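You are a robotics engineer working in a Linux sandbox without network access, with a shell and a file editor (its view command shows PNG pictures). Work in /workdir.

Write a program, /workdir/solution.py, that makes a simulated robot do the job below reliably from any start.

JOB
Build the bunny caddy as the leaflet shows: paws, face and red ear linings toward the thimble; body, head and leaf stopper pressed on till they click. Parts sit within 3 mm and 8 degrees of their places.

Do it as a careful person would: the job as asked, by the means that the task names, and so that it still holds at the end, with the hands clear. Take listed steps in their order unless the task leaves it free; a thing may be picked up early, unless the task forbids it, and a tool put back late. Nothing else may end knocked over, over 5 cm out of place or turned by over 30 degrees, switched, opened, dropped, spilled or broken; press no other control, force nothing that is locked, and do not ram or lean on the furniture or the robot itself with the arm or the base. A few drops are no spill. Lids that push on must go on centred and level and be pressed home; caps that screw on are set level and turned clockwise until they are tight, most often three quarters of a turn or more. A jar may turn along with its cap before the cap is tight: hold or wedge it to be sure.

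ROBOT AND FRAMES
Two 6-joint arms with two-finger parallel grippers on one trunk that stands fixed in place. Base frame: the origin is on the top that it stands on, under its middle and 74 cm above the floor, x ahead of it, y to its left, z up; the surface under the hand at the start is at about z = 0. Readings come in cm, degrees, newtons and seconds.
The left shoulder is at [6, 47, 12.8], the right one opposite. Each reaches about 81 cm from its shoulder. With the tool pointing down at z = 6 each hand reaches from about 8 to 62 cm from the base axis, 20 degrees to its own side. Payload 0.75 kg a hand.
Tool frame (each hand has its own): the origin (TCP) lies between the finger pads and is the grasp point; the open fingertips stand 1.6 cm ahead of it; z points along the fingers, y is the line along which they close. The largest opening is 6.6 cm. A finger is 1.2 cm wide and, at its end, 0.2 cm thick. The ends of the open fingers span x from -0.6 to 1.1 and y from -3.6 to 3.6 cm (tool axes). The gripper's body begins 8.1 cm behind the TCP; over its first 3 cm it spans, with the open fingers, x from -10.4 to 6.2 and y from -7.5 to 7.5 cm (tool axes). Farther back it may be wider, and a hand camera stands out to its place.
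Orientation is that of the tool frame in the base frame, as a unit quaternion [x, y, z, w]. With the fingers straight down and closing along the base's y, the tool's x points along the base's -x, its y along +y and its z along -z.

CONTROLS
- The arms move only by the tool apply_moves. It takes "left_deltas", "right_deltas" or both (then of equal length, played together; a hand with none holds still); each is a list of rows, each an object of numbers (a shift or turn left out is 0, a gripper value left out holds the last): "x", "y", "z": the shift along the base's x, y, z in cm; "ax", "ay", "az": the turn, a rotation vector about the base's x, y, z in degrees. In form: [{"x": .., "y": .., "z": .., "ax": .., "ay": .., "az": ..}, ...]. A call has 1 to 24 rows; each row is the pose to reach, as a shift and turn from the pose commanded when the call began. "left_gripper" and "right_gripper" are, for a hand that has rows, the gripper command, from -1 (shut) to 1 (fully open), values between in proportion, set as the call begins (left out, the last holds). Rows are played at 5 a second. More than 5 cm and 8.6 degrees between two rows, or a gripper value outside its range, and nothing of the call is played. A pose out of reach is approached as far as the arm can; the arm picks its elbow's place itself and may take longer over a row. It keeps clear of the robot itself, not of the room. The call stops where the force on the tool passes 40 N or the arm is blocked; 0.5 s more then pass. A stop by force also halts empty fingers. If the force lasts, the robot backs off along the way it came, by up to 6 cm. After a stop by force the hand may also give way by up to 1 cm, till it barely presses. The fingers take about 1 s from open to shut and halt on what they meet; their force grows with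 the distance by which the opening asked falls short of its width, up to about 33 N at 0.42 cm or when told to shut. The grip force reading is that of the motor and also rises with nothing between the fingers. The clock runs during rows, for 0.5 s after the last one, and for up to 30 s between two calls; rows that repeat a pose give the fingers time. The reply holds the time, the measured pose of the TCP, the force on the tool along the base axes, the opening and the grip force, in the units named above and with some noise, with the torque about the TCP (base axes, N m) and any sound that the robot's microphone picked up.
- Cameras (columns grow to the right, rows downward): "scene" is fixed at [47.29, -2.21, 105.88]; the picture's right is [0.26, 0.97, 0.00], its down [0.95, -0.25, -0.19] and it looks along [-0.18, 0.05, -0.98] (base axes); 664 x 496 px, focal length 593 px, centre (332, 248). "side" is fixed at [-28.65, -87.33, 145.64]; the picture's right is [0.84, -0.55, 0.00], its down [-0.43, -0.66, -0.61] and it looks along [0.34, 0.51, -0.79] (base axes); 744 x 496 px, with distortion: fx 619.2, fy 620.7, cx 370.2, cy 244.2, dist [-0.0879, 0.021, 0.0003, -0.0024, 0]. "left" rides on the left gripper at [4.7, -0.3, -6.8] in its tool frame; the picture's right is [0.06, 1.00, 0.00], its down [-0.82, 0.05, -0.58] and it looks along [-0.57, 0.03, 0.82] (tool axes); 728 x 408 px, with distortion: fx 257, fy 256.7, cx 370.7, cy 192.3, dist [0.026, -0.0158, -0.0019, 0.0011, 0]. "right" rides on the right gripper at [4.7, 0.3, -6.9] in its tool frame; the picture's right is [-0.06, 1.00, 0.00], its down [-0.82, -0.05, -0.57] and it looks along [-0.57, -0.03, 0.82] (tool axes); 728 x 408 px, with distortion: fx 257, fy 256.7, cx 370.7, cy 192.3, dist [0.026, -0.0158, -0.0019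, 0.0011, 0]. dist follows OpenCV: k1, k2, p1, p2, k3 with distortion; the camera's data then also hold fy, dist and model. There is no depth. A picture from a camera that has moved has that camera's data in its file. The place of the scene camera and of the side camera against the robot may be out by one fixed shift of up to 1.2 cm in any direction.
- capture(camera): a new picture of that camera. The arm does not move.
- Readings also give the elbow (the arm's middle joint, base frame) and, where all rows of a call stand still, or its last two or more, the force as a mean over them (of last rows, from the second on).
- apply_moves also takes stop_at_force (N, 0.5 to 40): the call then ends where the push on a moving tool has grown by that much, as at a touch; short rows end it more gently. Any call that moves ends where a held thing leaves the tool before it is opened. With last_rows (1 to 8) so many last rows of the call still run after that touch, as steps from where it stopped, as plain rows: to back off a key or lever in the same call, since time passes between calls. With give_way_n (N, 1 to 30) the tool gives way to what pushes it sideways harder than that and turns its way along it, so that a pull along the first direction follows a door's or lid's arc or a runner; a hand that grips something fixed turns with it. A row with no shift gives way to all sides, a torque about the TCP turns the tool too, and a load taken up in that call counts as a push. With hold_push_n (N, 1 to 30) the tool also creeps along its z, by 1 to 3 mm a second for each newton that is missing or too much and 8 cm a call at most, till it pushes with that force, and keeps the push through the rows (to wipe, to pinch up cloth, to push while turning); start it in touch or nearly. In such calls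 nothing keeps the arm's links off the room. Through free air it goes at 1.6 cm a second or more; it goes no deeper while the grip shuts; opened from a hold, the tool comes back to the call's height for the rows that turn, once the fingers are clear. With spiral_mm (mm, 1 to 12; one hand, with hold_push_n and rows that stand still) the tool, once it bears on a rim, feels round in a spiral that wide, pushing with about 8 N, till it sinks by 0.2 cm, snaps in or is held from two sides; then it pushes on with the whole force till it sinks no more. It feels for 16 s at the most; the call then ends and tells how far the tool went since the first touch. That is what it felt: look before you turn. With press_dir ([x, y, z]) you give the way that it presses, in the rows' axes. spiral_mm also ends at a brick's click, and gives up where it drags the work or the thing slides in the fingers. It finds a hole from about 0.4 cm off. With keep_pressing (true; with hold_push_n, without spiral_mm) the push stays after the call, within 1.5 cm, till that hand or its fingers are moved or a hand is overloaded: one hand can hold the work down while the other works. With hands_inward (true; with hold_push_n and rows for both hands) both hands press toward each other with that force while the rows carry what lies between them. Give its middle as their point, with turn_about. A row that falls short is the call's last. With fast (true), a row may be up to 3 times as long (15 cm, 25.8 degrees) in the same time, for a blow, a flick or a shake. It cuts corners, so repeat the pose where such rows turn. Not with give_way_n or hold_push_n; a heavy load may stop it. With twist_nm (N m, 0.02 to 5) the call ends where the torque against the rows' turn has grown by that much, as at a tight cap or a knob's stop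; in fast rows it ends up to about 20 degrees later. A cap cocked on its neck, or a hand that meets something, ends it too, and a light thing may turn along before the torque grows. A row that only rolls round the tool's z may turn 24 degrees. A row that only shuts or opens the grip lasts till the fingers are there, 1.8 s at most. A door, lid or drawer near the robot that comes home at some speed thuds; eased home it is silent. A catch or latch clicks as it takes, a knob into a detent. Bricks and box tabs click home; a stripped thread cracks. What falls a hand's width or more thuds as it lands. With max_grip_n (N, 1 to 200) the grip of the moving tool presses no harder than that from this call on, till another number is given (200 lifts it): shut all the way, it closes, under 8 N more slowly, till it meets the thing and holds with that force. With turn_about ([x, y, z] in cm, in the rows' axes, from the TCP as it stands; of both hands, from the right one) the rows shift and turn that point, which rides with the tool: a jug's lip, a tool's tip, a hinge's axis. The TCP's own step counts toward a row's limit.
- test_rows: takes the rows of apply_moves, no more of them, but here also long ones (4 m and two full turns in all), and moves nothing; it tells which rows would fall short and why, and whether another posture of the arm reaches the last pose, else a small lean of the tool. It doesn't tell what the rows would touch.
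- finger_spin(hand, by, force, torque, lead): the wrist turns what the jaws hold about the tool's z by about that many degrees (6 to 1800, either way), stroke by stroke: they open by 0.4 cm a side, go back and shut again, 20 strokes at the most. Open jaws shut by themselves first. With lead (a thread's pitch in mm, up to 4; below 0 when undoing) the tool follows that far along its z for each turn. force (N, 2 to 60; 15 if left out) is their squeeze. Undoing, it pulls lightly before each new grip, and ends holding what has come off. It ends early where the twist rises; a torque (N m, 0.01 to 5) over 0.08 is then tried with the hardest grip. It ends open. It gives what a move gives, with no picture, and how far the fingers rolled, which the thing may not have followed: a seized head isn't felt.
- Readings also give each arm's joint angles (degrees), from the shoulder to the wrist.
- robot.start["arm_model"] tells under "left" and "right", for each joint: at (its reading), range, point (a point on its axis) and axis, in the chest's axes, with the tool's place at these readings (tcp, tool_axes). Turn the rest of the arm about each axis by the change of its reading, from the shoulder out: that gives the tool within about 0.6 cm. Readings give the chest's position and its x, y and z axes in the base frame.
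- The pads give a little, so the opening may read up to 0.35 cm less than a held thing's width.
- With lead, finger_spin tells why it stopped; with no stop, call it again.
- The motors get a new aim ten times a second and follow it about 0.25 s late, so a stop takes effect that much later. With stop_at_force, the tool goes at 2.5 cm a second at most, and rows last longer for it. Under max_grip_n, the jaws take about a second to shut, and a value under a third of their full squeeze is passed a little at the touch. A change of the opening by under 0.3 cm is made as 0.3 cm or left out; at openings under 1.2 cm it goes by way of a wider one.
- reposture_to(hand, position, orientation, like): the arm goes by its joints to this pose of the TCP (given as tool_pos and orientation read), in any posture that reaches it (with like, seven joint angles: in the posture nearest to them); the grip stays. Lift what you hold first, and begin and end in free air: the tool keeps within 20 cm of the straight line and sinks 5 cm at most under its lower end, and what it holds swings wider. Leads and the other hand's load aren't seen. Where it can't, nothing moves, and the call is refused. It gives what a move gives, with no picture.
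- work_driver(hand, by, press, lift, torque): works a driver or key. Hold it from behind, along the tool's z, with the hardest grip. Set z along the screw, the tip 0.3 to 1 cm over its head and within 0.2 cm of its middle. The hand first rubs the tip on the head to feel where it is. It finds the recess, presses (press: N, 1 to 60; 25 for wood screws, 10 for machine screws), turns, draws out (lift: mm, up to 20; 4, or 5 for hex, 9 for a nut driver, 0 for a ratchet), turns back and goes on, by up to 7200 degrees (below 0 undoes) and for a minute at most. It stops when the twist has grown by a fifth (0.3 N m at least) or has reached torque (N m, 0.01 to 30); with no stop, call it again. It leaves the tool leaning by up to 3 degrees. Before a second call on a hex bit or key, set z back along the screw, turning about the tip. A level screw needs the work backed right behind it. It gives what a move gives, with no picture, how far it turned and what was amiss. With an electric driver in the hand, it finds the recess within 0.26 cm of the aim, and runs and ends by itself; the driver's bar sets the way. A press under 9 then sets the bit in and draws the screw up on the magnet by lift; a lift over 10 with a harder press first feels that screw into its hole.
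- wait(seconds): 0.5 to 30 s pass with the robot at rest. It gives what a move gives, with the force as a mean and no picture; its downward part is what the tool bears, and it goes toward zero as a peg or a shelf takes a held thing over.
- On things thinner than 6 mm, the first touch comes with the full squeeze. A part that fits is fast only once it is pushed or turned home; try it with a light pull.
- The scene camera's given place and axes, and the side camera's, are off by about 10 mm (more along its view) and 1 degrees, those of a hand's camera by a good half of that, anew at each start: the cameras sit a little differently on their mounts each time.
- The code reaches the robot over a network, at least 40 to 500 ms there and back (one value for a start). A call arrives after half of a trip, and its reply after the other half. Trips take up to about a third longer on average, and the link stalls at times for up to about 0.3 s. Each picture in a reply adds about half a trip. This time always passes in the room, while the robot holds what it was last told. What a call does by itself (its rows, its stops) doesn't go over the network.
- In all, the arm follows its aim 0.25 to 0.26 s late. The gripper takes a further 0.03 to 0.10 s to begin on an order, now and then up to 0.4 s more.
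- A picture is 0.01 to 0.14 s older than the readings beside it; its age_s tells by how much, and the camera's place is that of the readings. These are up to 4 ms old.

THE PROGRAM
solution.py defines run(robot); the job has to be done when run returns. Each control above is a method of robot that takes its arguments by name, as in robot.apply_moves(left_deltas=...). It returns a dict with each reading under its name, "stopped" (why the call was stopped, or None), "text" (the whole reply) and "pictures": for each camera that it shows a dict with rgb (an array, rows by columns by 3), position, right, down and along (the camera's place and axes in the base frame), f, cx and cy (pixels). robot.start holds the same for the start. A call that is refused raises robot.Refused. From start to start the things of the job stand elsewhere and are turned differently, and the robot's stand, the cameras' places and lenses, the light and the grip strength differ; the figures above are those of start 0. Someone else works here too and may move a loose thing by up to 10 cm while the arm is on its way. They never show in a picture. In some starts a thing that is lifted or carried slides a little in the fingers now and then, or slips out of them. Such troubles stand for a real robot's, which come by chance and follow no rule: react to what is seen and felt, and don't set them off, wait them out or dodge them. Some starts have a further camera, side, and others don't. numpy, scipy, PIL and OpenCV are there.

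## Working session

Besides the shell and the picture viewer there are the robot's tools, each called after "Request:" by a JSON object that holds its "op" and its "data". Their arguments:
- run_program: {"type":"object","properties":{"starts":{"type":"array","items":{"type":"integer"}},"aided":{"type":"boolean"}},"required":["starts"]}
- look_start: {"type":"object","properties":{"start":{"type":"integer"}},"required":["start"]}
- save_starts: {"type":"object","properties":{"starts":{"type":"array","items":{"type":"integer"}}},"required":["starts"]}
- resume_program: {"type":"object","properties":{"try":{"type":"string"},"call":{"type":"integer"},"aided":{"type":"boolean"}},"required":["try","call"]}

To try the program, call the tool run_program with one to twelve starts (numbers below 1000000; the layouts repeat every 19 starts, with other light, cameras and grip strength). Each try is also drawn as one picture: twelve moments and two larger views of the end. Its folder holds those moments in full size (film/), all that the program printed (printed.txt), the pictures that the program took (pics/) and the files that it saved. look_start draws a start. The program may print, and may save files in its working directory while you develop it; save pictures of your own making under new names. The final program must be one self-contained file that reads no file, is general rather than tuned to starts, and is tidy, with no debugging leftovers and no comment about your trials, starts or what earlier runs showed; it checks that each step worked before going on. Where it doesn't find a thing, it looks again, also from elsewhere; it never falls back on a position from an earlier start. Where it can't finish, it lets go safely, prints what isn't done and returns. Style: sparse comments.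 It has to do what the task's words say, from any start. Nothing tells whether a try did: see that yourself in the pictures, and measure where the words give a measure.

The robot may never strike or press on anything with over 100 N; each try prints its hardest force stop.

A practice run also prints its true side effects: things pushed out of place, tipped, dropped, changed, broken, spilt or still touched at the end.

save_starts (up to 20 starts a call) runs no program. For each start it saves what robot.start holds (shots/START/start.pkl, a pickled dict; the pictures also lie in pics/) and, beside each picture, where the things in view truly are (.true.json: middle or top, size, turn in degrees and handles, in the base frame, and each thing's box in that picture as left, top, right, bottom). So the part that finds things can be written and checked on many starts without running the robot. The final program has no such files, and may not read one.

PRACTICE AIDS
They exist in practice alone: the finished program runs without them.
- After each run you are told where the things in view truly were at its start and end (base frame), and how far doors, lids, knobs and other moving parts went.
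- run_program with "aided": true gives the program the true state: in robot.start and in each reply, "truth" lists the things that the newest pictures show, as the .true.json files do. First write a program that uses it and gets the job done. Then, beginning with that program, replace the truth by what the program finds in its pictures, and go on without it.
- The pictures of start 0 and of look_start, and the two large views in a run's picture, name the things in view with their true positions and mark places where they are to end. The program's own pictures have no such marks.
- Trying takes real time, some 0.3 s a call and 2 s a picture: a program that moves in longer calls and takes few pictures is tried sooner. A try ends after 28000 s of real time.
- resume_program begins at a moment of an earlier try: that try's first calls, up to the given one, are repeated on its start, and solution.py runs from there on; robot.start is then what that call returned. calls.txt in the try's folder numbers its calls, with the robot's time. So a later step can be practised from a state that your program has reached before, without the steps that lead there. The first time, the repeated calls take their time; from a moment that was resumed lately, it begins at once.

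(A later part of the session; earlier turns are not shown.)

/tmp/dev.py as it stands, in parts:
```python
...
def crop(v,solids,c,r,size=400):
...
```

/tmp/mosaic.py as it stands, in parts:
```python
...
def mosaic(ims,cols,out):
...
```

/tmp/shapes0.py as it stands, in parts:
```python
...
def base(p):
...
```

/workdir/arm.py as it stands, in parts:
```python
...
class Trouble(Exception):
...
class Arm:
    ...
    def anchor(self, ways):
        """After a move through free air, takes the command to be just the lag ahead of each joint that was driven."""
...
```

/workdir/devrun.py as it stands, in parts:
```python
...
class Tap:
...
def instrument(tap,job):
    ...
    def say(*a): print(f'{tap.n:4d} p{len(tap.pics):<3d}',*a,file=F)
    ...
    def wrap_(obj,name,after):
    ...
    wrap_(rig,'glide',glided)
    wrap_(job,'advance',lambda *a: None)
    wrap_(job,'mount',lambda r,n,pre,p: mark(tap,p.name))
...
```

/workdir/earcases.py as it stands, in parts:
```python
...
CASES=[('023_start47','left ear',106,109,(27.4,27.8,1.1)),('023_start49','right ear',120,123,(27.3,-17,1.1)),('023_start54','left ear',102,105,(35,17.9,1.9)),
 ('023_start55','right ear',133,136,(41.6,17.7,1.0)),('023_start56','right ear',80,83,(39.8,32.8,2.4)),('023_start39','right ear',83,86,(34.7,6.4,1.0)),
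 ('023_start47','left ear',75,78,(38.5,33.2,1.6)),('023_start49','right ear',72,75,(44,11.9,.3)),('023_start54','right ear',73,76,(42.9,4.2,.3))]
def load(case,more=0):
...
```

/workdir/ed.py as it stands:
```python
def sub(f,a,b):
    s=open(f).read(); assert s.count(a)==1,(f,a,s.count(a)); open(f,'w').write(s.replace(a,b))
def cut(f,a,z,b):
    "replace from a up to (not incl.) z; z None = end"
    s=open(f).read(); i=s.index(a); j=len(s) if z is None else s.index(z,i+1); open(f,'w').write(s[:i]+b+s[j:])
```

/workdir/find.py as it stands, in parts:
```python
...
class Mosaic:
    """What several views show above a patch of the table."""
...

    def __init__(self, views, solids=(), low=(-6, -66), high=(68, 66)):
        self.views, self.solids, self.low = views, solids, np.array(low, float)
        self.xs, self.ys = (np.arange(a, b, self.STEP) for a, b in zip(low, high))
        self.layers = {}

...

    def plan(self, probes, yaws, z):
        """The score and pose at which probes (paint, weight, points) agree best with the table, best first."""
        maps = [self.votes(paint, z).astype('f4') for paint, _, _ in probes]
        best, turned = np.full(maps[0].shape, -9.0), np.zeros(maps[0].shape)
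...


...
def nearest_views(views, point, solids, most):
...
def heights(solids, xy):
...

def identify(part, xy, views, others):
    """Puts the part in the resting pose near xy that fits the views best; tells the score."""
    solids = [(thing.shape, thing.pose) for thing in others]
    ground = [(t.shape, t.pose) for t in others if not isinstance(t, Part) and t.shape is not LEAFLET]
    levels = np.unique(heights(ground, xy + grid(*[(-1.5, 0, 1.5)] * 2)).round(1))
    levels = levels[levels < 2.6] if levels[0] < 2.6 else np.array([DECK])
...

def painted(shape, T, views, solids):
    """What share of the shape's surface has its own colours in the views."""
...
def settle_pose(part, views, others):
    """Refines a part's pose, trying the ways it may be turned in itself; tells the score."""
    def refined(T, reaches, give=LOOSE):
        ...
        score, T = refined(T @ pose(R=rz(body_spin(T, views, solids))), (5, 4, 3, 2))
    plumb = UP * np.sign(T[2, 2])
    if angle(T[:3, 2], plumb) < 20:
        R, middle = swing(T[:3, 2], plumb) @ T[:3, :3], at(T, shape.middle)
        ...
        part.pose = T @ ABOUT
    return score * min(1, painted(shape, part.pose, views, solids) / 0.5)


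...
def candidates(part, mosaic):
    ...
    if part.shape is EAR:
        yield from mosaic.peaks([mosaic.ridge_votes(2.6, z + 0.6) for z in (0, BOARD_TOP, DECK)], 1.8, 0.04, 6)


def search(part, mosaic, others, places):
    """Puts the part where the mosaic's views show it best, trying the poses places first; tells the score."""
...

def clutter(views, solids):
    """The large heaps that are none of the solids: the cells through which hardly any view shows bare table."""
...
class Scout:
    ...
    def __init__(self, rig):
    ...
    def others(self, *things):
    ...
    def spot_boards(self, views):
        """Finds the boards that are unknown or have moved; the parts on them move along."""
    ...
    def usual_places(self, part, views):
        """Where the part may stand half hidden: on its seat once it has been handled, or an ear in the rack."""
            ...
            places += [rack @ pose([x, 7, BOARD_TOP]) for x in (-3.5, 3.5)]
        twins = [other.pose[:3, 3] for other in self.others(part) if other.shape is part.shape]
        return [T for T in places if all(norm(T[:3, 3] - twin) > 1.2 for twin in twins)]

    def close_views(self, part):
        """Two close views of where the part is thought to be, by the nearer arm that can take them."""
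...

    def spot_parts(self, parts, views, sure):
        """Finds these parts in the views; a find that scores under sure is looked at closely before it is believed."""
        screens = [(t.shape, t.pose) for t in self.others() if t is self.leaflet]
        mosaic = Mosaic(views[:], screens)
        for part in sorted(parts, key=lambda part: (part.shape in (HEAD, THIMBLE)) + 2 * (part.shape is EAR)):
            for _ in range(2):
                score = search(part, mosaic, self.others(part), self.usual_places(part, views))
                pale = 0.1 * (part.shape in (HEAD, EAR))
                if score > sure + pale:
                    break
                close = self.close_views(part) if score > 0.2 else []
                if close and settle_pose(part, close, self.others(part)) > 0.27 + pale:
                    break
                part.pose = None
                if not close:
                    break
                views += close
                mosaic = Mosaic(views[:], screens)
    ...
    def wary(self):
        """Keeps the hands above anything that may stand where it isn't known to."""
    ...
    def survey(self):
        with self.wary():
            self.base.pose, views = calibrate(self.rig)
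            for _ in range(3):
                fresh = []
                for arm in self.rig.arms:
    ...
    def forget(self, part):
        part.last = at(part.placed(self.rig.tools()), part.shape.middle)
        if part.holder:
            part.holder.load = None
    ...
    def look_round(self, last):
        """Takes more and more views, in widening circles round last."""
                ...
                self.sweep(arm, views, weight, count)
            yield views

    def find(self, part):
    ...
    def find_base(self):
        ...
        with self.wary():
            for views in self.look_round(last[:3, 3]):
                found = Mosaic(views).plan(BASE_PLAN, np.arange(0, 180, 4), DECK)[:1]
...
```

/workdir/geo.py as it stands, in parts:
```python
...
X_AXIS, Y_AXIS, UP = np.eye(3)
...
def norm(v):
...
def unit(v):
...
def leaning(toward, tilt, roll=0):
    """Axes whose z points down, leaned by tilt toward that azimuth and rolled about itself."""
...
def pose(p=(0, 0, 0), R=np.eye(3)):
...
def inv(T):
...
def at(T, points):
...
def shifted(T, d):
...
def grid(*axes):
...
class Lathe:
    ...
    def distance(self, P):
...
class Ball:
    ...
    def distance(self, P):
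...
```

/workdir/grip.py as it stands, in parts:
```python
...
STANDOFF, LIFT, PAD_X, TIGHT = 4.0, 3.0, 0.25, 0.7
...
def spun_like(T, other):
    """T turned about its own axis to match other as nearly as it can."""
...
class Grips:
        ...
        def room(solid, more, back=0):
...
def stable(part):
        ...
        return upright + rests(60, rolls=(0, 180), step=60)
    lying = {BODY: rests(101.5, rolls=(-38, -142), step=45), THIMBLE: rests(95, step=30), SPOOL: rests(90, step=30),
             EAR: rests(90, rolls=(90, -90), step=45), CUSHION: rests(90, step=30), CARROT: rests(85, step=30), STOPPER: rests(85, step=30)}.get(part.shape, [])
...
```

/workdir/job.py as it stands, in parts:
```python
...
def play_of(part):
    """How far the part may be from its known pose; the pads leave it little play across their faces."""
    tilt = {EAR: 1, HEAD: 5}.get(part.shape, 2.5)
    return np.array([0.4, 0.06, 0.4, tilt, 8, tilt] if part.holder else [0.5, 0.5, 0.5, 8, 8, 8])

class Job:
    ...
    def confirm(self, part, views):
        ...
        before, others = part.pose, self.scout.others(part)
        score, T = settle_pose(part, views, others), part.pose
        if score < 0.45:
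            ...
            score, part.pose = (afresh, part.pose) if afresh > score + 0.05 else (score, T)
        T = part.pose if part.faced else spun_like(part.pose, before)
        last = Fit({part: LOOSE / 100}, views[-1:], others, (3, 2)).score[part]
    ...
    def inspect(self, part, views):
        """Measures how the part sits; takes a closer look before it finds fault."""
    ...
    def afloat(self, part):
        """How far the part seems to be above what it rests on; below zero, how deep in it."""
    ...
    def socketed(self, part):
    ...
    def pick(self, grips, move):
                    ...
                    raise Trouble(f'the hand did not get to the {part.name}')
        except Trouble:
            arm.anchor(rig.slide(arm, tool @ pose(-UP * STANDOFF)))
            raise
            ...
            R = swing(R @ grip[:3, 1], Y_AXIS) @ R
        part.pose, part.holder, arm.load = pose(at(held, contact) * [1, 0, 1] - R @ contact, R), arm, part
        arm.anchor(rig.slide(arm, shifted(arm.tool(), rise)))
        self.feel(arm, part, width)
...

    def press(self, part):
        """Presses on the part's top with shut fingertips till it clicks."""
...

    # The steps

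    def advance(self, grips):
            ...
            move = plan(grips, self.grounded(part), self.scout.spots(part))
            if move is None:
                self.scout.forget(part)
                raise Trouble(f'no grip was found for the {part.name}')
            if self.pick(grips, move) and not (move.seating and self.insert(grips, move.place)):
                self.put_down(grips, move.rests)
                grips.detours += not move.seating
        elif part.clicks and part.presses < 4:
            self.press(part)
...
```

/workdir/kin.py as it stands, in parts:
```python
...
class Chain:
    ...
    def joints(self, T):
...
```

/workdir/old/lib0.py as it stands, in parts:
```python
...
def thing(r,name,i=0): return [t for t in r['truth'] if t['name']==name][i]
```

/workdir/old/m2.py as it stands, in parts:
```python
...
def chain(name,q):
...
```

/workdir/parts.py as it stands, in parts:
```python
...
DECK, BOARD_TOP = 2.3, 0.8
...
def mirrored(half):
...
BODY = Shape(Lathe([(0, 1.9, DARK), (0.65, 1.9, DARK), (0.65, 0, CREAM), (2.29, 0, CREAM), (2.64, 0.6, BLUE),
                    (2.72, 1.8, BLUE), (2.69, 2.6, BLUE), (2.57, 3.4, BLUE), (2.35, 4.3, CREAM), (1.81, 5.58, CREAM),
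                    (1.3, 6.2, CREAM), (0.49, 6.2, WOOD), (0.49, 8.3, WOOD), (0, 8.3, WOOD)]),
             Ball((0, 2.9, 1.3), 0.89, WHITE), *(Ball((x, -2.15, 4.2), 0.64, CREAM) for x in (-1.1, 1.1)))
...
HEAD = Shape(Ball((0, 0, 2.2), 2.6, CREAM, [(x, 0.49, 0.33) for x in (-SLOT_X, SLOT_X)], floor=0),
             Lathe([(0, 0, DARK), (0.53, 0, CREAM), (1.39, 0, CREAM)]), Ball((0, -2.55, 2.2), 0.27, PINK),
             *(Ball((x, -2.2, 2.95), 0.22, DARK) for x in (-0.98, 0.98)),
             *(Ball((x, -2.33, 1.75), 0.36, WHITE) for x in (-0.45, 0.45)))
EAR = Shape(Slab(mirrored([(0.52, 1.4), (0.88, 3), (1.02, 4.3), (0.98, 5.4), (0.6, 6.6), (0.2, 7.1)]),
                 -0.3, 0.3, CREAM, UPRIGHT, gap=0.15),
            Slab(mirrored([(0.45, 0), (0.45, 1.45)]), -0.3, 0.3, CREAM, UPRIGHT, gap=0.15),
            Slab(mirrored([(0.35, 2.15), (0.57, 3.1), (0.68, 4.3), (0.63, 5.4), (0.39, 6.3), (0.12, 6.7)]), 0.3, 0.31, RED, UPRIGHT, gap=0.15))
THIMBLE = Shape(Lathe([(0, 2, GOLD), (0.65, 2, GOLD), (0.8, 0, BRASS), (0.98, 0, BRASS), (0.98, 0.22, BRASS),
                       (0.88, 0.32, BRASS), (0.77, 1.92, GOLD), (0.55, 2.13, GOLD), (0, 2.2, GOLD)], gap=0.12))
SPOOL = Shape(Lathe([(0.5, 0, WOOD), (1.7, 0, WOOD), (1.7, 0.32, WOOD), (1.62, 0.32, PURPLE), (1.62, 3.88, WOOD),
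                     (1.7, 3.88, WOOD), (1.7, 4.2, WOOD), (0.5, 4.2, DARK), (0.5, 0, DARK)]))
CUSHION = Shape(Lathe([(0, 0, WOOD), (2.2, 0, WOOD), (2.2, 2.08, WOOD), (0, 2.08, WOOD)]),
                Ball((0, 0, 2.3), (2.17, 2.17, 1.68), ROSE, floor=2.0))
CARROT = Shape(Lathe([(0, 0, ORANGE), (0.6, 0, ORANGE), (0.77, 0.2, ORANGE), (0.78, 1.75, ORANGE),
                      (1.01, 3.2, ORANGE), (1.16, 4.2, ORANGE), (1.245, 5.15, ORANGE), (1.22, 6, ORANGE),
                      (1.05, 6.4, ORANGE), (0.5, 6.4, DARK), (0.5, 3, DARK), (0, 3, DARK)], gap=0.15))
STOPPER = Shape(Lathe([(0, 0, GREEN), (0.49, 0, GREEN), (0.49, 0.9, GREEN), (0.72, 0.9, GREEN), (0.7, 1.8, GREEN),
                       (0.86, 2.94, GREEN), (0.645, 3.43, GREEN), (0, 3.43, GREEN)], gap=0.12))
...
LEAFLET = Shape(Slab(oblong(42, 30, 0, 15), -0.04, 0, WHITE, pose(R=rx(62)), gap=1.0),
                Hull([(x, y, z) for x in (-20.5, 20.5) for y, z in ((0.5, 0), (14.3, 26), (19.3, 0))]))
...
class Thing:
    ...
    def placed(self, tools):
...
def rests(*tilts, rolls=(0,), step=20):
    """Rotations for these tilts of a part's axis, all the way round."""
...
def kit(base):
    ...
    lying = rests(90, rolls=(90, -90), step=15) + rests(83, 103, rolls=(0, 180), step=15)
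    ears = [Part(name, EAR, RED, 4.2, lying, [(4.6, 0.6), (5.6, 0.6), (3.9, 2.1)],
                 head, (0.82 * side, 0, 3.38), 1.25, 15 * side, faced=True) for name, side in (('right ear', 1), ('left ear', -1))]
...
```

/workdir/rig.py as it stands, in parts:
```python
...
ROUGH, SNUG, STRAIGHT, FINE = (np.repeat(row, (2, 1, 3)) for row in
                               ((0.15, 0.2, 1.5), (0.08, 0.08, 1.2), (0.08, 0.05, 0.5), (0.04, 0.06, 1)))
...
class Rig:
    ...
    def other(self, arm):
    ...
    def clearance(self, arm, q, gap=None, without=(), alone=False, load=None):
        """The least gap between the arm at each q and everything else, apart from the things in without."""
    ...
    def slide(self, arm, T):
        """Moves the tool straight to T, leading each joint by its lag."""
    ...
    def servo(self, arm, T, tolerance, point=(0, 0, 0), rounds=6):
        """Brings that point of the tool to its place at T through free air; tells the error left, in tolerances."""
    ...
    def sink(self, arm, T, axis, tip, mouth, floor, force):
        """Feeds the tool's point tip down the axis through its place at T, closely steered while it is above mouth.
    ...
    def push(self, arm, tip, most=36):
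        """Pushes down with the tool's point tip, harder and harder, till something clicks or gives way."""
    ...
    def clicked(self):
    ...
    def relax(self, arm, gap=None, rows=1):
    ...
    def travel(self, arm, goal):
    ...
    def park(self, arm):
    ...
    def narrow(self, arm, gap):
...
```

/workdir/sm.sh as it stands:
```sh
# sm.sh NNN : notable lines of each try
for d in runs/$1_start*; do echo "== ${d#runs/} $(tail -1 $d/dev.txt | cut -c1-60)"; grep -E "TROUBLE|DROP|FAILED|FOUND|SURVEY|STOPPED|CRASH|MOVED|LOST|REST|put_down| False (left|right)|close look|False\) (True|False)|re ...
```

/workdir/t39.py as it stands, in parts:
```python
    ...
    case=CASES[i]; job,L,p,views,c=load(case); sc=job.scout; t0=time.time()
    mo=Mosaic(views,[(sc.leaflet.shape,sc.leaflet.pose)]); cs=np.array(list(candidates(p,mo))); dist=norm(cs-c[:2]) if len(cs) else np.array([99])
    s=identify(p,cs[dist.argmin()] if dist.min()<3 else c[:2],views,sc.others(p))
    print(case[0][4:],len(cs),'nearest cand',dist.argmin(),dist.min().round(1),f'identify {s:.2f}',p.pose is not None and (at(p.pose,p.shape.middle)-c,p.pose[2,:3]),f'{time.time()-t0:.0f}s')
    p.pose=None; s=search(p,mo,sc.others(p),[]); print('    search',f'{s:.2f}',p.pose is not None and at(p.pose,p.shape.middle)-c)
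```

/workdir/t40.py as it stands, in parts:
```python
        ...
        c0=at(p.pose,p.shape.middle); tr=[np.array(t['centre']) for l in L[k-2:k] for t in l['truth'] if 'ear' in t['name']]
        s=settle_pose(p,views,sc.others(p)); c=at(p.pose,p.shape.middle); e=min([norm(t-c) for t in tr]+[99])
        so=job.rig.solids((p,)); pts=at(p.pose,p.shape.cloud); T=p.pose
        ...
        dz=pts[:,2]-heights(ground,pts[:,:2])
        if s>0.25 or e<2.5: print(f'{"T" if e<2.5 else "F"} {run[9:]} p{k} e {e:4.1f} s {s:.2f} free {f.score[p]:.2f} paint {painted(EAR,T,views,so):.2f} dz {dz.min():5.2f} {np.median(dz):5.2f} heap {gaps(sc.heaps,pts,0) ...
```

View /workdir/view/a.png

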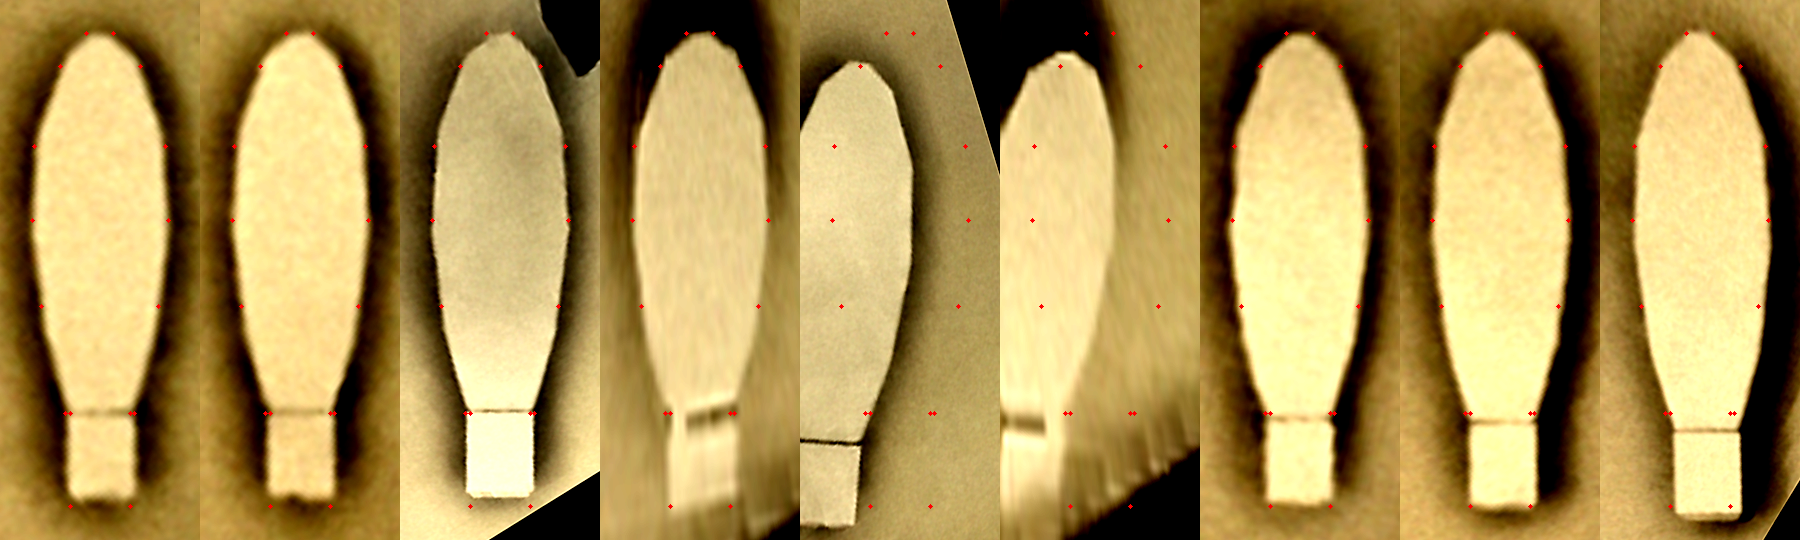

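```bash
cd /workdir && export OMP_NUM_THREADS=1; cat > e2.py <<'E'
from ed import *
sub('parts.py',"mirrored([(0.52, 1.4), (0.88, 3), (1.02, 4.3), (0.98, 5.4), (0.6, 6.6), (0.2, 7.1)])","mirrored([(0.5, 1.4), (0.86, 2.8), (1.02, 4.2), (0.96, 5.5), (0.58, 6.6), (0.2, 7.1)])")
sub('parts.py',"mirrored([(0.45, 0), (0.45, 1.45)])","mirrored([(0.47, 0), (0.47, 1.45)])")
sub('parts.py',"(3.9, 2.1)]","(4.6, 2.04)]")
sub('parts.py',"(0.12, 6.7)]), 0.3,","(0.12, 6.7)]),\n                 0.3,")
# plausibility
sub('find.py','''def identify(part, xy, views, others):''','''def ground(things):
    return [(thing.shape, thing.pose) for thing in things if not isinstance(thing, Part)]


def buried(part, others):
    """How far the part reaches down into the table or well into what stands on it."""
    points = at(part.pose, part.shape.cloud)
    tops = [heights(ground(others), points[:, :2] + aside) for aside in grid(*[(-0.35, 0.35)] * 2)]
    return (np.min(tops, 0) - points[:, 2]).max()


def identify(part, xy, views, others):''')
sub('find.py','''    ground = [(t.shape, t.pose) for t in others if not isinstance(t, Part) and t.shape is not LEAFLET]
    levels = np.unique(heights(ground, xy + grid(*[(-1.5, 0, 1.5)] * 2)).round(1))''','''    under = ground(thing for thing in others if thing.shape is not LEAFLET)
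    levels = np.unique(heights(under, xy + grid(*[(-1.5, 0, 1.5)] * 2)).round(1))''')
sub('find.py','''    return score * min(1, painted(shape, part.pose, views, solids) / 0.5)
''','''    if shape is EAR and abs(T[2, 2]) < 0.7:
        score *= np.interp(buried(part, others), (0.45, 0.85), (1, 0.3))
    return score * min(1, painted(shape, part.pose, views, solids) / 0.5)


def recognise(part, views, others):
    """Refines the part's pose in close views, or tries its other ways of lying there; tells the score."""
    xy = at(part.pose, part.shape.middle)[:2]
    found = [(settle_pose(part, views, others), part.pose)]
    if found[0][0] < 0.45:
        found.append((identify(part, xy, views, others) - 0.05, part.pose))
    score, part.pose = max(found, key=lambda pair: pair[0])
    return score
''')
cut('job.py','''        score, T = settle_pose(part, views, others), part.pose''','''        T = part.pose if part.faced else spun_like(part.pose, before)''','''        score = recognise(part, views, others)
''')
cut('find.py','def search(part','def clutter(','''def search(part, mosaic, others, places, blanks):
    """Puts the part where the mosaic's views show it best, at one of places or away from blanks; tells the score."""
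    solids = [(thing.shape, thing.pose) for thing in others]
    taken = [at(t.pose, t.shape.middle) for t in others if t.shape is part.shape]
    found = [(0, None)]

    def note(score):
        if all(norm(at(part.pose, part.shape.middle) - twin) > 1.5 for twin in taken):
            found.append((score, part.pose))

    for place in places:
        part.pose = place
        score = settle_pose(part, nearest_views(mosaic.views, at(place, part.shape.middle), solids, 4), others)
        if score > 0.25 and norm(part.pose[:3, 3] - place[:3, 3]) < 1.2:
            note(score + 0.2)
    for xy in candidates(part, mosaic):
        if max(score for score, _ in found) > 0.7:
            break
        column = np.c_[[xy] * 3, (1.5, 3, 5)]
        if any(norm(xy - blank) < 3 for blank in blanks) or any(
                isinstance(t, Part) and t.shape.distance(at(inv(t.pose), column)).min() < -0.2 for t in others):
            continue
        score = identify(part, xy, mosaic.views, others)
        if score and -0.6 < at(part.pose, part.shape.cloud)[:, 2].min() < 3.2:
            note(score)
    score, part.pose = max(found, key=lambda pair: pair[0])
    return score


''')
cut('find.py','''        twins = [other.pose''','''    def close_views''','''        return places

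''')
sub('find.py','''            for _ in range(2):
                score = search(part, mosaic, self.others(part), self.usual_places(part, views))
                pale = 0.1 * (part.shape in (HEAD, EAR))
''','''            pale, blanks = 0.1 * (part.shape in (HEAD, EAR)), []
            for _ in range(3):
                score = search(part, mosaic, self.others(part), self.usual_places(part, views), blanks)
''')
sub('find.py','''                if close and settle_pose(part, close, self.others(part)) > 0.27 + pale:
                    break
                part.pose = None
                if not close:
                    break
''','''                if close and recognise(part, close, self.others(part)) > 0.27 + pale:
                    break
                doubtful, part.pose = part.pose, None
                if score <= 0.2:
                    break
                blanks.append(at(doubtful, part.shape.middle)[:2])
''')
sub('find.py',"for z in (0, BOARD_TOP, DECK)], 1.8, 0.04, 6)","for z in (0, BOARD_TOP, DECK)], 1.8, 0.04, 10)")
# handling
cut('grip.py',"    lying = {BODY:","\n\ndef plan",'''    lying = {BODY: rests(101.5, rolls=(-38, -142), step=45), EAR: rests(90, rolls=(90, -90), step=30)}
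    for shape, tilt in ((THIMBLE, 95), (SPOOL, 90), (CUSHION, 90), (CARROT, 85), (STOPPER, 85)):
        lying[shape] = rests(tilt, step=30)
    return upright * (part.shape not in (EAR, CARROT, STOPPER)) + lying.get(part.shape, [])
''')
sub('job.py',"    tilt = {EAR: 1, HEAD: 5}.get(part.shape, 2.5)\n    return np.array([0.4, 0.06, 0.4, tilt, 8, tilt] if part.holder else [0.5, 0.5, 0.5, 8, 8, 8])",
"    if part.holder is None:\n        return np.array([0.5, 0.5, 0.5, 8, 8, 8])\n    tilt = 1 if part.holder.gap < 0.8 else 5 if part.shape in (HEAD, EAR) else 2.5\n    return np.array([0.4, 0.06, 0.4, tilt, 8, tilt])")
sub('job.py','''        except Trouble:
            arm.anchor(rig.slide(arm, tool @ pose(-UP * STANDOFF)))''','''            if part.shape is EAR and width > 1 and not self.socketed(part):
                rig.sink(arm, tool, UP, np.zeros(3), 0.3, -0.7, 2)
        except Trouble:
            arm.anchor(rig.slide(arm, tool @ pose(-UP * STANDOFF)))''')
cut('job.py','    def press(self, part):','    # The steps','''    def touch(self, part, point, stroke=0):
        """Sets shut fingertips down on that point of the part, with room for the stroke; tells the arm and its tip."""
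        rig = self.rig
        toward, tilt, roll = grid(np.arange(0, 360, 15), np.arange(0, 51, 5), (0, 180)).T
        tip = np.c_[PAD_X + 0.4 * np.cos(np.radians(roll)) * np.minimum(tilt / 10, 1), 0 * tilt, 1.6 + 0 * tilt]
        tools = pose(point, leaning(toward, tilt, roll)) @ pose(-tip)
        scores = []
        for arm in rig.arms:
            q = arm.joints(np.stack([shifted(tools, step) for step in (-0.3 * UP, stroke - 0.3 * UP, LIFT * UP)]))
            clear = rig.clearance(arm, q[:2], 0, (part,), alone=True).min(0)
            scores.append(np.minimum(arm.chain.room(q).min(0), 20) - tilt / 2 + 15 * np.minimum(clear, 1) - 99 * (clear < 0.05))
        side, best = np.unravel_index(np.argmax(scores + rig.random.uniform(0, 1, np.shape(scores))), np.shape(scores))
        if scores[side][best] < -50:
            raise Trouble(f'there is no way to get at the {part.name}')
        arm, tool = rig.arms[side], tools[best]
        rig.park(rig.other(arm))
        rig.narrow(arm, 0)
        rig.travel(arm, arm.joints(shifted(tool, UP * LIFT)))
        rig.servo(arm, shifted(tool, UP * 1.1), ROUGH, tip[best], 2)
        rig.heard.clear()
        rig.sink(arm, tool, UP, tip[best], 0.15, -0.7, 3)
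        return arm, tip[best]

    def press(self, part):
        """Presses on the part's top till it clicks."""
        rig = self.rig
        arm, tip = self.touch(part, at(part.pose, UP * part.shape.high[2]))
        if not rig.clicked():
            rig.push(arm, tip)
        rig.relax(arm, rows=2)
        arm.anchor(rig.slide(arm, shifted(arm.tool(), UP * (LIFT + 0.3))))
        part.clicked, part.presses = rig.clicked(), part.presses + 1
        self.inspect(part, [rig.capture(arm) for arm in rig.arms])

    def drag(self, part):
        """Draws a part that leaves no room for the fingers away from what stands round it, by its top."""
        rig = self.rig
        points, middle = at(part.pose, part.shape.cloud), at(part.pose, part.shape.middle)
        ring = grid(*[np.arange(-6.5, 7)] * 2, [0])
        higher = heights(rig.solids((part,)) + rig.fixtures, (middle + ring)[:, :2]) > points[:, 2].min() + 0.6
        stroke = 3 * unit(0.01 * ([27, 0, middle[2]] - middle) - higher @ (ring / norm(ring)[:, None] ** 2))
        arm, _ = self.touch(part, points[(points[:, 2] - 0.4 * norm((points - middle)[:, :2])).argmax()], stroke)
        for step in (stroke - 0.2 * UP, UP * LIFT):
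            arm.anchor(rig.slide(arm, shifted(arm.tool(), step)))

''')
sub('job.py','''            if move is None:
                self.scout.forget(part)
''','''            if move is None:
                try:
                    if part.last is not None and not self.socketed(part):
                        self.drag(part)
                finally:
                    self.scout.forget(part)
''')
sub('devrun.py',"    wrap_(job,'advance'","    wrap_(job,'drag',lambda r,n,pre,p: say('DRAGGED',p.name))\n    wrap_(job,'advance'")
sub('t39.py',"sc.others(p),[])","sc.others(p),[],[])")
sub('t40.py',"s=settle_pose(p,views,sc.others(p));","s=recognise(p,views,sc.others(p));")
sub('t40.py',"if s>0.25 or e<2.5","if s>0.3 or e<2.5")
E
python e2.py; sed -i 's/TROUBLE|DROP|/TROUBLE|DROP|DRAG|/' sm.sh; sed -n 335,360p geo.py; python t39.py "[0,1,2,3,4,5,7,8]" > o1.txt 2>&1 & 
cd /workdir; export OMP_NUM_THREADS=1; sleep 2; python t40.py 023_start{39,47,49,54,55,56} 022_start47 | sort | cut -c1-28,60-; wait; cat o1.txt
```

```text
    def skin(self):
        points = np.vstack([self.lines(100 * eye)[0] for eye in grid(*[(-1, 0.1, 1)] * 3)])
        points = points[np.isfinite(points[:, 0])]
        return points[points[:, 2] > -0.05]

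    @cached_property
    def cloud(self):
        """The corners of its convex hull."""
        return self.skin[ConvexHull(self.skin, qhull_options='QJ').vertices]

    @cached_property
    def probes(self):
        """A few points spread over it."""
        points = self.skin[:1]
        while len(points) < 14:
            points = np.vstack([points, self.skin[norm(self.skin[:, None] - points).min(1).argmax()]])
        return points

    @cached_property
    def beads(self):
        """Centres and radii of spheres along its axis that together contain it."""
        centres = UP * self.high[2] * spaced(1.6 * self.half[2], self.half[0])[:, None]
        distances = norm(self.skin[:, None] - centres)
        nearest = distances.argmin(1)[:, None] == np.arange(len(centres))
        return centres, (distances * nearest).max(0)

F 39 p104 e 43.9 s 0.34 free heap 2.0 [ 31.3 -37.4   1.6]
F 47 p106 e 33.3 s 0.46 free heap 2.0 [ 39.4 -26.5   2.4]
F 47 p125 e 24.0 s 0.43 free heap 2.0 [14.3 40.6  1.2]
F 47 p134 e 32.9 s 0.70 free heap 2.0 [ 39.5 -24.2   0.7]
F 47 p160 e 25.7 s 0.34 free heap 2.0 [ 46.4 -10.2   1.2]
F 47 p181 e 22.0 s 0.33 free heap 2.0 [15.8 39.   0.9]
F 47 p199 e 18.7 s 0.44 free heap 2.0 [13.  39.6  1. ]
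F 47 p80 e 30.6 s 0.38 free heap 2.0 [ 39.9 -23.    3.9]
F 47 p82 e 37.5 s 0.51 free heap 2.0 [ 39.5 -29.6   0.8]
F 49 p182 e 33.5 s 0.36 free heap 2.0 [ 16.5 -48.7   2. ]
F 54 p163 e 37.6 s 0.43 free heap 2.0 [ 12.9 -39.4   0.7]
F 54 p267 e 35.4 s 0.32 free heap 2.0 [-7.8  0.7  1.8]
F 55 p203 e 17.5 s 0.34 free heap 2.0 [31.7 45.4  1.3]
F 55 p253 e 21.5 s 0.32 free heap 2.0 [48.1 -2.8  0.4]
T 39 p106 e  0.2 s 0.67 free heap 2.0 [34.7  6.4  1.1]
T 39 p111 e  1.4 s 0.22 free heap 2.0 [34.7  6.6 -0.3]
T 39 p141 e  1.7 s 0.64 free heap 2.0 [34.8  8.1  0.9]
T 39 p166 e  0.5 s 0.70 free heap 2.0 [34.7  6.9  1. ]
T 39 p168 e  0.6 s 0.87 free heap 2.0 [34.7  6.9  0.8]
T 39 p204 e  1.2 s 0.61 free heap 2.0 [34.8  7.6  0.7]
T 39 p206 e  0.6 s 0.74 free heap 2.0 [34.8  7.   0.8]
T 39 p30 e  0.6 s 0.48 free heap 2.0 [36.8 38.   4.4]
T 39 p88 e  0.4 s 0.85 free heap 2.0 [34.7  6.8  0.8]
T 39 p90 e  0.6 s 0.60 free heap 2.0 [34.7  6.9  1.1]
T 47 p101 e  0.5 s 0.65 free heap 2.0 [38.  33.4  1.6]
T 47 p104 e  0.5 s 0.42 free heap 2.0 [29.3  2.4 16.4]
T 47 p67 e  0.4 s 0.56 free heap 2.0 [34.4 28.8  4.4]
T 47 p77 e  1.0 s 0.21 free heap 2.0 [29.2  2.9 16. ]
T 47 p99 e  0.6 s 0.57 free heap 2.0 [38.  33.4  1.6]
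T 49 p110 e  0.3 s 0.78 free heap 2.0 [43.  11.8  0.3]
T 49 p32 e  0.3 s 0.58 free heap 2.0 [38.6 30.8  4.3]
T 49 p77 e  0.3 s 0.74 free heap 2.0 [44.1 11.7  0.3]
T 49 p86 e  0.3 s 0.82 free heap 2.0 [43.3 11.7  0.3]
T 49 p98 e  0.2 s 0.84 free heap 2.0 [43.  11.8  0.3]
T 54 p170 e  0.3 s 0.61 free heap 2.0 [35.3 17.9  1.9]
T 54 p281 e  1.3 s 0.22 free heap 2.0 [22.3 19.6  1.3]
T 54 p299 e  1.0 s 0.22 free heap 2.0 [22.  19.2  1.7]
T 54 p78 e  0.8 s 0.84 free heap 2.0 [43.2  4.1  1. ]
T 54 p89 e  0.3 s 0.75 free heap 2.0 [41.6  3.5  0.3]
T 55 p145 e  2.0 s 0.52 free heap 2.0 [39.6 17.8  1. ]
T 55 p171 e  1.0 s 0.87 free heap 2.0 [40.7 17.9  0.7]
T 55 p201 e  2.0 s 0.22 free heap 2.0 [39.9 18.1  1.9]
T 55 p251 e  0.9 s 0.69 free heap 2.0 [40.7 17.9  0.9]
start47 16 nearest cand 0 1.3 identify 0.30 (array([-0.45,  0.13,  0.28]), array([ 0.23, -0.97,  0.07])) 1s
    search 0.37 [ 2.42 -7.08  0.78]
start49 16 nearest cand 0 1.2 identify 0.35 (array([-0.12, -0.16,  0.1 ]), array([ 0.07, -1.  ,  0.  ])) 1s
    search 0.73 [ 12.55 -14.91   1.92]
start54 16 nearest cand 7 2.0 identify 0.71 (array([ 0.4 , -0.03,  0.21]), array([ 0.13,  0.97, -0.2 ])) 1s
    search 0.71 [ 0.4  -0.03  0.21]
start55 16 nearest cand 7 1.1 identify 0.11 (array([-0.65,  0.09, -0.65]), array([-0.45,  0.86,  0.24])) 1s
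    search 0.38 [  3.84 -22.81   0.98]
start56 12 nearest cand 4 2.2 identify 0.61 (array([ 0.12, -0.35,  0.27]), array([-0.11,  0.91, -0.4 ])) 1s
    search 0.72 [ 11.45 -26.01  -1.31]
start39 16 nearest cand 6 1.9 identify 0.61 (array([0.03, 0.62, 0.07]), array([ 0.99, -0.07,  0.08])) 2s
    search 0.61 [0.03 0.62 0.07]
start49 16 nearest cand 7 2.1 identify 0.25 (array([ 0.26, -0.34, -0.19]), array([ 0.4 ,  0.89, -0.22])) 2s
    search 0.65 [-21.43   9.64   0.48]
start54 16 nearest cand 6 2.0 identify 0.73 (array([0.2 , 0.04, 0.17]), array([ 0.1 ,  0.99, -0.03])) 1s
    search 0.73 [0.2  0.04 0.16]
```

```bash
cd /workdir && export OMP_NUM_THREADS=1; cat > e3.py <<'E'
from ed import *
sub('find.py','''    if shape is EAR and abs(T[2, 2]) < 0.7:
        score *= np.interp(buried(part, others), (0.45, 0.85), (1, 0.3))
''','')
sub('find.py','''    plumb = UP * np.sign(T[2, 2])
''','''    elif shape is EAR and abs(T[2, 2]) < 0.7:
        resting = refined(first, (8, 6, 4, 3, 2), np.where(np.abs(first[2, :3]) > 0.7, [[0.05], [20]], [[3], [0.5]]).ravel())
        score, T = max(((score * np.interp(buried(EAR, T, others), (0.45, 0.85), (0.8, 0.25)), T)
                        for score, T in ((score, T), resting)), key=lambda pair: pair[0])
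    plumb = UP * np.sign(T[2, 2])
''')
sub('find.py','''def buried(part, others):
    """How far the part reaches down into the table or well into what stands on it."""
    points = at(part.pose, part.shape.cloud)''','''def buried(shape, T, others):
    """How far the shape reaches down into the table or well into what stands on it."""
    points = at(T, shape.cloud)''')
sub('find.py','''    def __init__(self, views, solids=(), low=(-6, -66), high=(68, 66)):
        self.views, self.solids, self.low = views, solids, np.array(low, float)
        self.xs, self.ys = (np.arange(a, b, self.STEP) for a, b in zip(low, high))
''','''    def __init__(self, views, solids=(), centre=(30, 0), reach=200):
        self.views, self.solids = views, solids
        self.xs, self.ys = (np.arange(max(low, c - reach), min(high, c + reach), self.STEP)
                            for c, (low, high) in zip(np.clip(centre, (0, -60), (62, 60)), ((-10, 68), (-66, 66))))
''')
sub('find.py','''    def spot_parts(self, parts, views, sure):''','''    def spot_parts(self, parts, views, sure, *patch):''')
sub('find.py','''        mosaic = Mosaic(views[:], screens)
        for part''','''        mosaic = Mosaic(views[:], screens, *patch)
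        for part''')
sub('find.py','''                mosaic = Mosaic(views[:], screens)''','''                mosaic = Mosaic(views[:], screens, *patch)''')
sub('find.py','''        part.last = at(part.placed(self.rig.tools()), part.shape.middle)
        if part.holder:''','''        if part.last is None:
            part.last = at(part.placed(self.rig.tools()), part.shape.middle)
        if part.holder:''')
sub('find.py','''            yield views
''','''            yield views, reach
''')
sub('find.py','''        with self.wary():
            for views in self.look_round(self.base.pose[:3, 3] if part.last is None else part.last):
                self.spot_boards(views)
                self.spot_parts([part], views, 1)''','''        last = self.base.pose[:3, 3] if part.last is None else part.last
        with self.wary():
            for views, reach in self.look_round(last):
                self.spot_boards(views)
                self.spot_parts([part], views, 1, last[:2], reach + 4)''')
sub('find.py',"for views in self.look_round(last[:3, 3]):","for views, _ in self.look_round(last[:3, 3]):")
sub('job.py',"        part.pose, part.holder, arm.load = pose(at(held, contact) * [1, 0, 1] - R @ contact, R), arm, part\n",
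"        part.pose, part.last = pose(at(held, contact) * [1, 0, 1] - R @ contact, R), None\n        part.holder, arm.load = arm, part\n")
sub('t39.py',"sc.leaflet.pose)]);","sc.leaflet.pose)],c[:2]+[5,-4],14);")
E
python e3.py; grep -n "Mosaic(" *.py | grep -v "^t[0-9]\|^solution\|^e[0-9]" | cut -c1-150; grep -n "\.low" find.py calib.py; python t39.py "[0,1,2,3,4,5,7,8]"; grep -B12 -A3 "no free way" runs/023_start55/dev.txt | head -40 | cut -c1-170
```

```text
find.py:375:        if fit_flat(self.leaflet, Mosaic(views).plan(LEAFLET_PLAN, np.arange(-110, -69, 2), 0)[:2], views) < 0.3:
find.py:389:        guesses = Mosaic(views).plan(BOARD_PLAN, np.arange(0, 360, 4), BOARD_TOP)[:3] if lost else []
find.py:428:        mosaic = Mosaic(views[:], screens, *patch)
find.py:443:                mosaic = Mosaic(views[:], screens, *patch)
find.py:512:                found = Mosaic(views).plan(BASE_PLAN, np.arange(0, 180, 4), DECK)[:1]
start47 13 nearest cand 0 1.1 identify 0.25 (array([-0.49,  0.09,  0.06]), array([ 0., -1.,  0.])) 1s
    search 0.30 [-3.69 -7.25  0.71]
start49 13 nearest cand 0 1.4 identify 0.22 (array([-0.1 , -0.2 ,  0.12]), array([ 0.2 , -0.98, -0.01])) 1s
    search 0.66 [ 12.63 -11.52   2.3 ]
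start54 5 nearest cand 1 2.1 identify 0.57 (array([ 0.39, -0.03,  0.21]), array([ 0.13,  0.97, -0.2 ])) 1s
    search 0.57 [ 0.39 -0.03  0.21]
start55 13 nearest cand 6 2.5 identify 0.25 (array([-0.58,  0.  , -0.69]), array([-0.,  1.,  0.])) 1s
    search 0.57 [  5.82 -17.14   0.37]
start56 6 nearest cand 2 1.8 identify 0.49 (array([ 0.12, -0.35,  0.29]), array([-0.11,  0.91, -0.4 ])) 1s
    search 0.49 [ 0.12 -0.35  0.29]
start39 16 nearest cand 6 1.5 identify 0.45 (array([-0.1 ,  0.49, -0.04]), array([0.99, 0.1 , 0.06])) 2s
    search 0.45 [-0.1   0.49 -0.04]
start49 13 nearest cand 3 2.1 identify 0.35 (array([ 0.16, -0.31,  0.01]), array([0., 1., 0.])) 1s
    search 0.52 [ 0.11 -0.17 -0.01]
start54 11 nearest cand 6 2.2 identify 0.58 (array([0.19, 0.04, 0.15]), array([ 0.06,  1.  , -0.03])) 1s
    search 0.58 [0.2  0.04 0.17]
 891 p220   servo glide [-0.2  0.2 -0.1] clear 2.0 planned 2.0
 894 p220   servo glide [-0.1 -0.2  0.2] clear 1.9 planned 1.6
 897 p221   servo glide [0.2 0.  0.6] clear 1.5 planned 1.7
 899 p222   close look right ear [-6.6  0.2  0.4] 2
 900 p222   FAILED play it fell short [ 122.   22.   72.  -31.   64. -128.]
 900 p222   servo glide [-37.7  42.6  -6.3] clear 2.0 planned 2.0
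 901 p222   FAILED play it fell short [ 122.   22.   72.  -31.   64. -128.]
 901 p222   servo glide [-37.7  42.6  -6.3] clear 2.0 planned 2.0
 902 p222   FAILED play it fell short [ 122.   22.   72.  -31.   64. -128.]
 902 p222   servo glide [-37.7  42.6  -6.2] clear 2.0 planned 2.0
 903 p222   FAILED play it fell short [ 122.   22.   72.  -31.   64. -128.]
 903 p222   servo glide [-37.7  42.6  -6.2] clear 2.0 planned 2.0
 903 p222 close_views TROUBLE no free way for the right arm
 903 p222 find TROUBLE no free way for the right arm
 903 p222 advance TROUBLE no free way for the right arm
 905 p222 advance TROUBLE no grip was found for the right ear
 907 p222   FAILED play it fell short [ 122.   21.   72.  -30.   64. -128.]
 908 p222   FAILED play it fell short [ 122.   20.   72.  -29.   65. -127.]
 908 p222   servo glide [-37.5  42.2  -4.7] clear 2.0 planned 2.0
 909 p222   FAILED play it fell short [ 122.   20.   72.  -29.   65. -127.]
 909 p222   servo glide [-37.4  42.2  -4.6] clear 2.0 planned 2.0
 910 p222   FAILED play it fell short [ 122.   20.   72.  -29.   65. -127.]
 910 p222   servo glide [-37.4  42.2  -4.5] clear 2.0 planned 2.0
 911 p222   FAILED play it fell short [ 122.   20.   72.  -29.   65. -127.]
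 911 p222   servo glide [-37.4  42.1  -4.5] clear 2.0 planned 2.0
 911 p222 find TROUBLE no free way for the right arm
 911 p222 advance TROUBLE no free way for the right arm
 914 p222   FAILED play it fell short [ 122.   20.   72.  -29.   65. -126.]
 914 p222   servo glide [-37.4  42.1  -4.4] clear 2.0 planned 2.0
 915 p222   FAILED play it fell short [ 122.   20.   72.  -29.   65. -126.]
 915 p222   servo glide [-37.4  42.1  -4.3] clear 2.0 planned 2.0
 916 p222   FAILED play it fell short [ 122.   20.   72.  -29.   65. -126.]
 916 p222   servo glide [-37.4  42.1  -4.3] clear 2.0 planned 2.0
 917 p222   FAILED play it fell short [ 122.   20.   72.  -29.   65. -126.]
 917 p222   servo glide [-37.4  42.1  -4.3] clear 2.0 planned 2.0
 917 p222 find TROUBLE no free way for the right arm
 917 p222 advance TROUBLE no free way for the right arm
 921 p222   servo glide [ 0.5 -0.2  2. ] clear 2.0 planned 2.0
 922 p222   servo glide [ 0.2  0.1 -0.1] clear 2.0 planned 2.0
 924 p222   servo glide [-0.1  0.6 -0.4] clear 2.0 planned 2.0
```

```bash
cd /workdir && export OMP_NUM_THREADS=1; cat > t44.py <<'E'
from earcases import *
ims=[]
for i in (1,3):
    job,L,p,views,c=load(CASES[i]); sc=job.scout
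    s=search(p,Mosaic(views,[(sc.leaflet.shape,sc.leaflet.pose)],c[:2]+[5,-4],14),sc.others(p),[],[]); m=at(p.pose,p.shape.middle)
    vs=nearest_views(views,m,job.rig.solids((p,)),3); print(s,len(vs),m,p.pose[2],job.afloat(p))
    for v in vs[:2]: ims.append(crop(v,[(p.shape,p.pose)],m,7,400))
mosaic(ims,4,'view/a.png')
d=pickle.load(open('runs/023_start55/log.pkl','rb'))
for c in d['calls']:
    if c['n'] in (210,900,919): print(c['n'],c['r']['text'][:330].replace('\n',' | '),'\n   ',[ (k,len(v),v[0]) for k,v in c['a'].items() if 'deltas' in k])
E
python t44.py | cut -c1-420
```

```text
0.6603313011139011 1 [ 39.93 -28.52   3.4 ] [ 1.    0.1  -0.01  3.45] 0.6995375979056799
0.5691390906584687 2 [47.42  0.56  1.37] [-0.78 -0.6  -0.19  2.05] 0.07880587470828337
210 clock: 494.8 | left_tool_pos: [-13.09, 6.58, 12.36] | left_orientation: [0.196, 0.976, -0.055, 0.08] | left_force: [7.9, 11.8, -2.4] | left_wrist_torque: [-0.16, 0.24, 0.03] | left_finger_gap: 6.59 | left_finger_force: 0.1 | left_joint angles: [120.0, 17.1, 0.0, 87.9, -11.2, 72.1, 100.5] | left_elbow: [-1.29, 34.38, 39.69] | left hand out of reac 
    [('left_deltas', 20, {'x': -0.3985727498261409, 'y': -0.18580939985209177, 'z': 0.05556078899870798, 'ax': 0.13310331586307286, 'ay': -1.0574473841389531, 'az': -2.202386716632909})]
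900 clock: 1847.0 | left_tool_pos: [23.88, 40.16, 26.01] | left_orientation: [0.174, 0.985, 0.004, -0.004] | left_force: [-2.1, 0.3, -0.5] | left_wrist_torque: [0.02, -0.02, -0.01] | left_finger_gap: 6.56 | left_finger_force: 0.0 | left_joint angles: [21.4, -31.0, 0.0, 112.6, -0.4, 98.9, 1.2] | left_elbow: [-3.59, 50.78, 41.6] | right_tool_pos: [-15. 
    [('right_deltas', 20, {'x': 0.10562579343694267, 'y': 0.03803073991596584, 'z': 0.7739962611593381, 'ax': 0.33184931511232224, 'ay': 2.150295150796207, 'az': -1.1929154686178385})]
919 clock: 1881.5 | left_tool_pos: [23.77, 40.38, 26.21] | left_orientation: [0.174, 0.985, 0.006, -0.005] | left_force: [1.8, -1.5, -0.7] | left_mean force: [1.44, -1.56, -0.79] | left_wrist_torque: [-0.04, -0.14, 0.0] | left_finger_gap: 6.56 | left_finger_force: 0.1 | left_joint angles: [21.1, -31.2, 0.0, 112.3, -0.6, 99.6, 0.9] | left_elbow: [-3.7 
    [('right_deltas', 5, {'x': 0.0, 'y': -0.009999999999987352, 'z': 0.05000000000001137, 'ax': 0.15247598792638437, 'ay': -0.019818441706440277, 'az': 0.0077899077227634155})]
```

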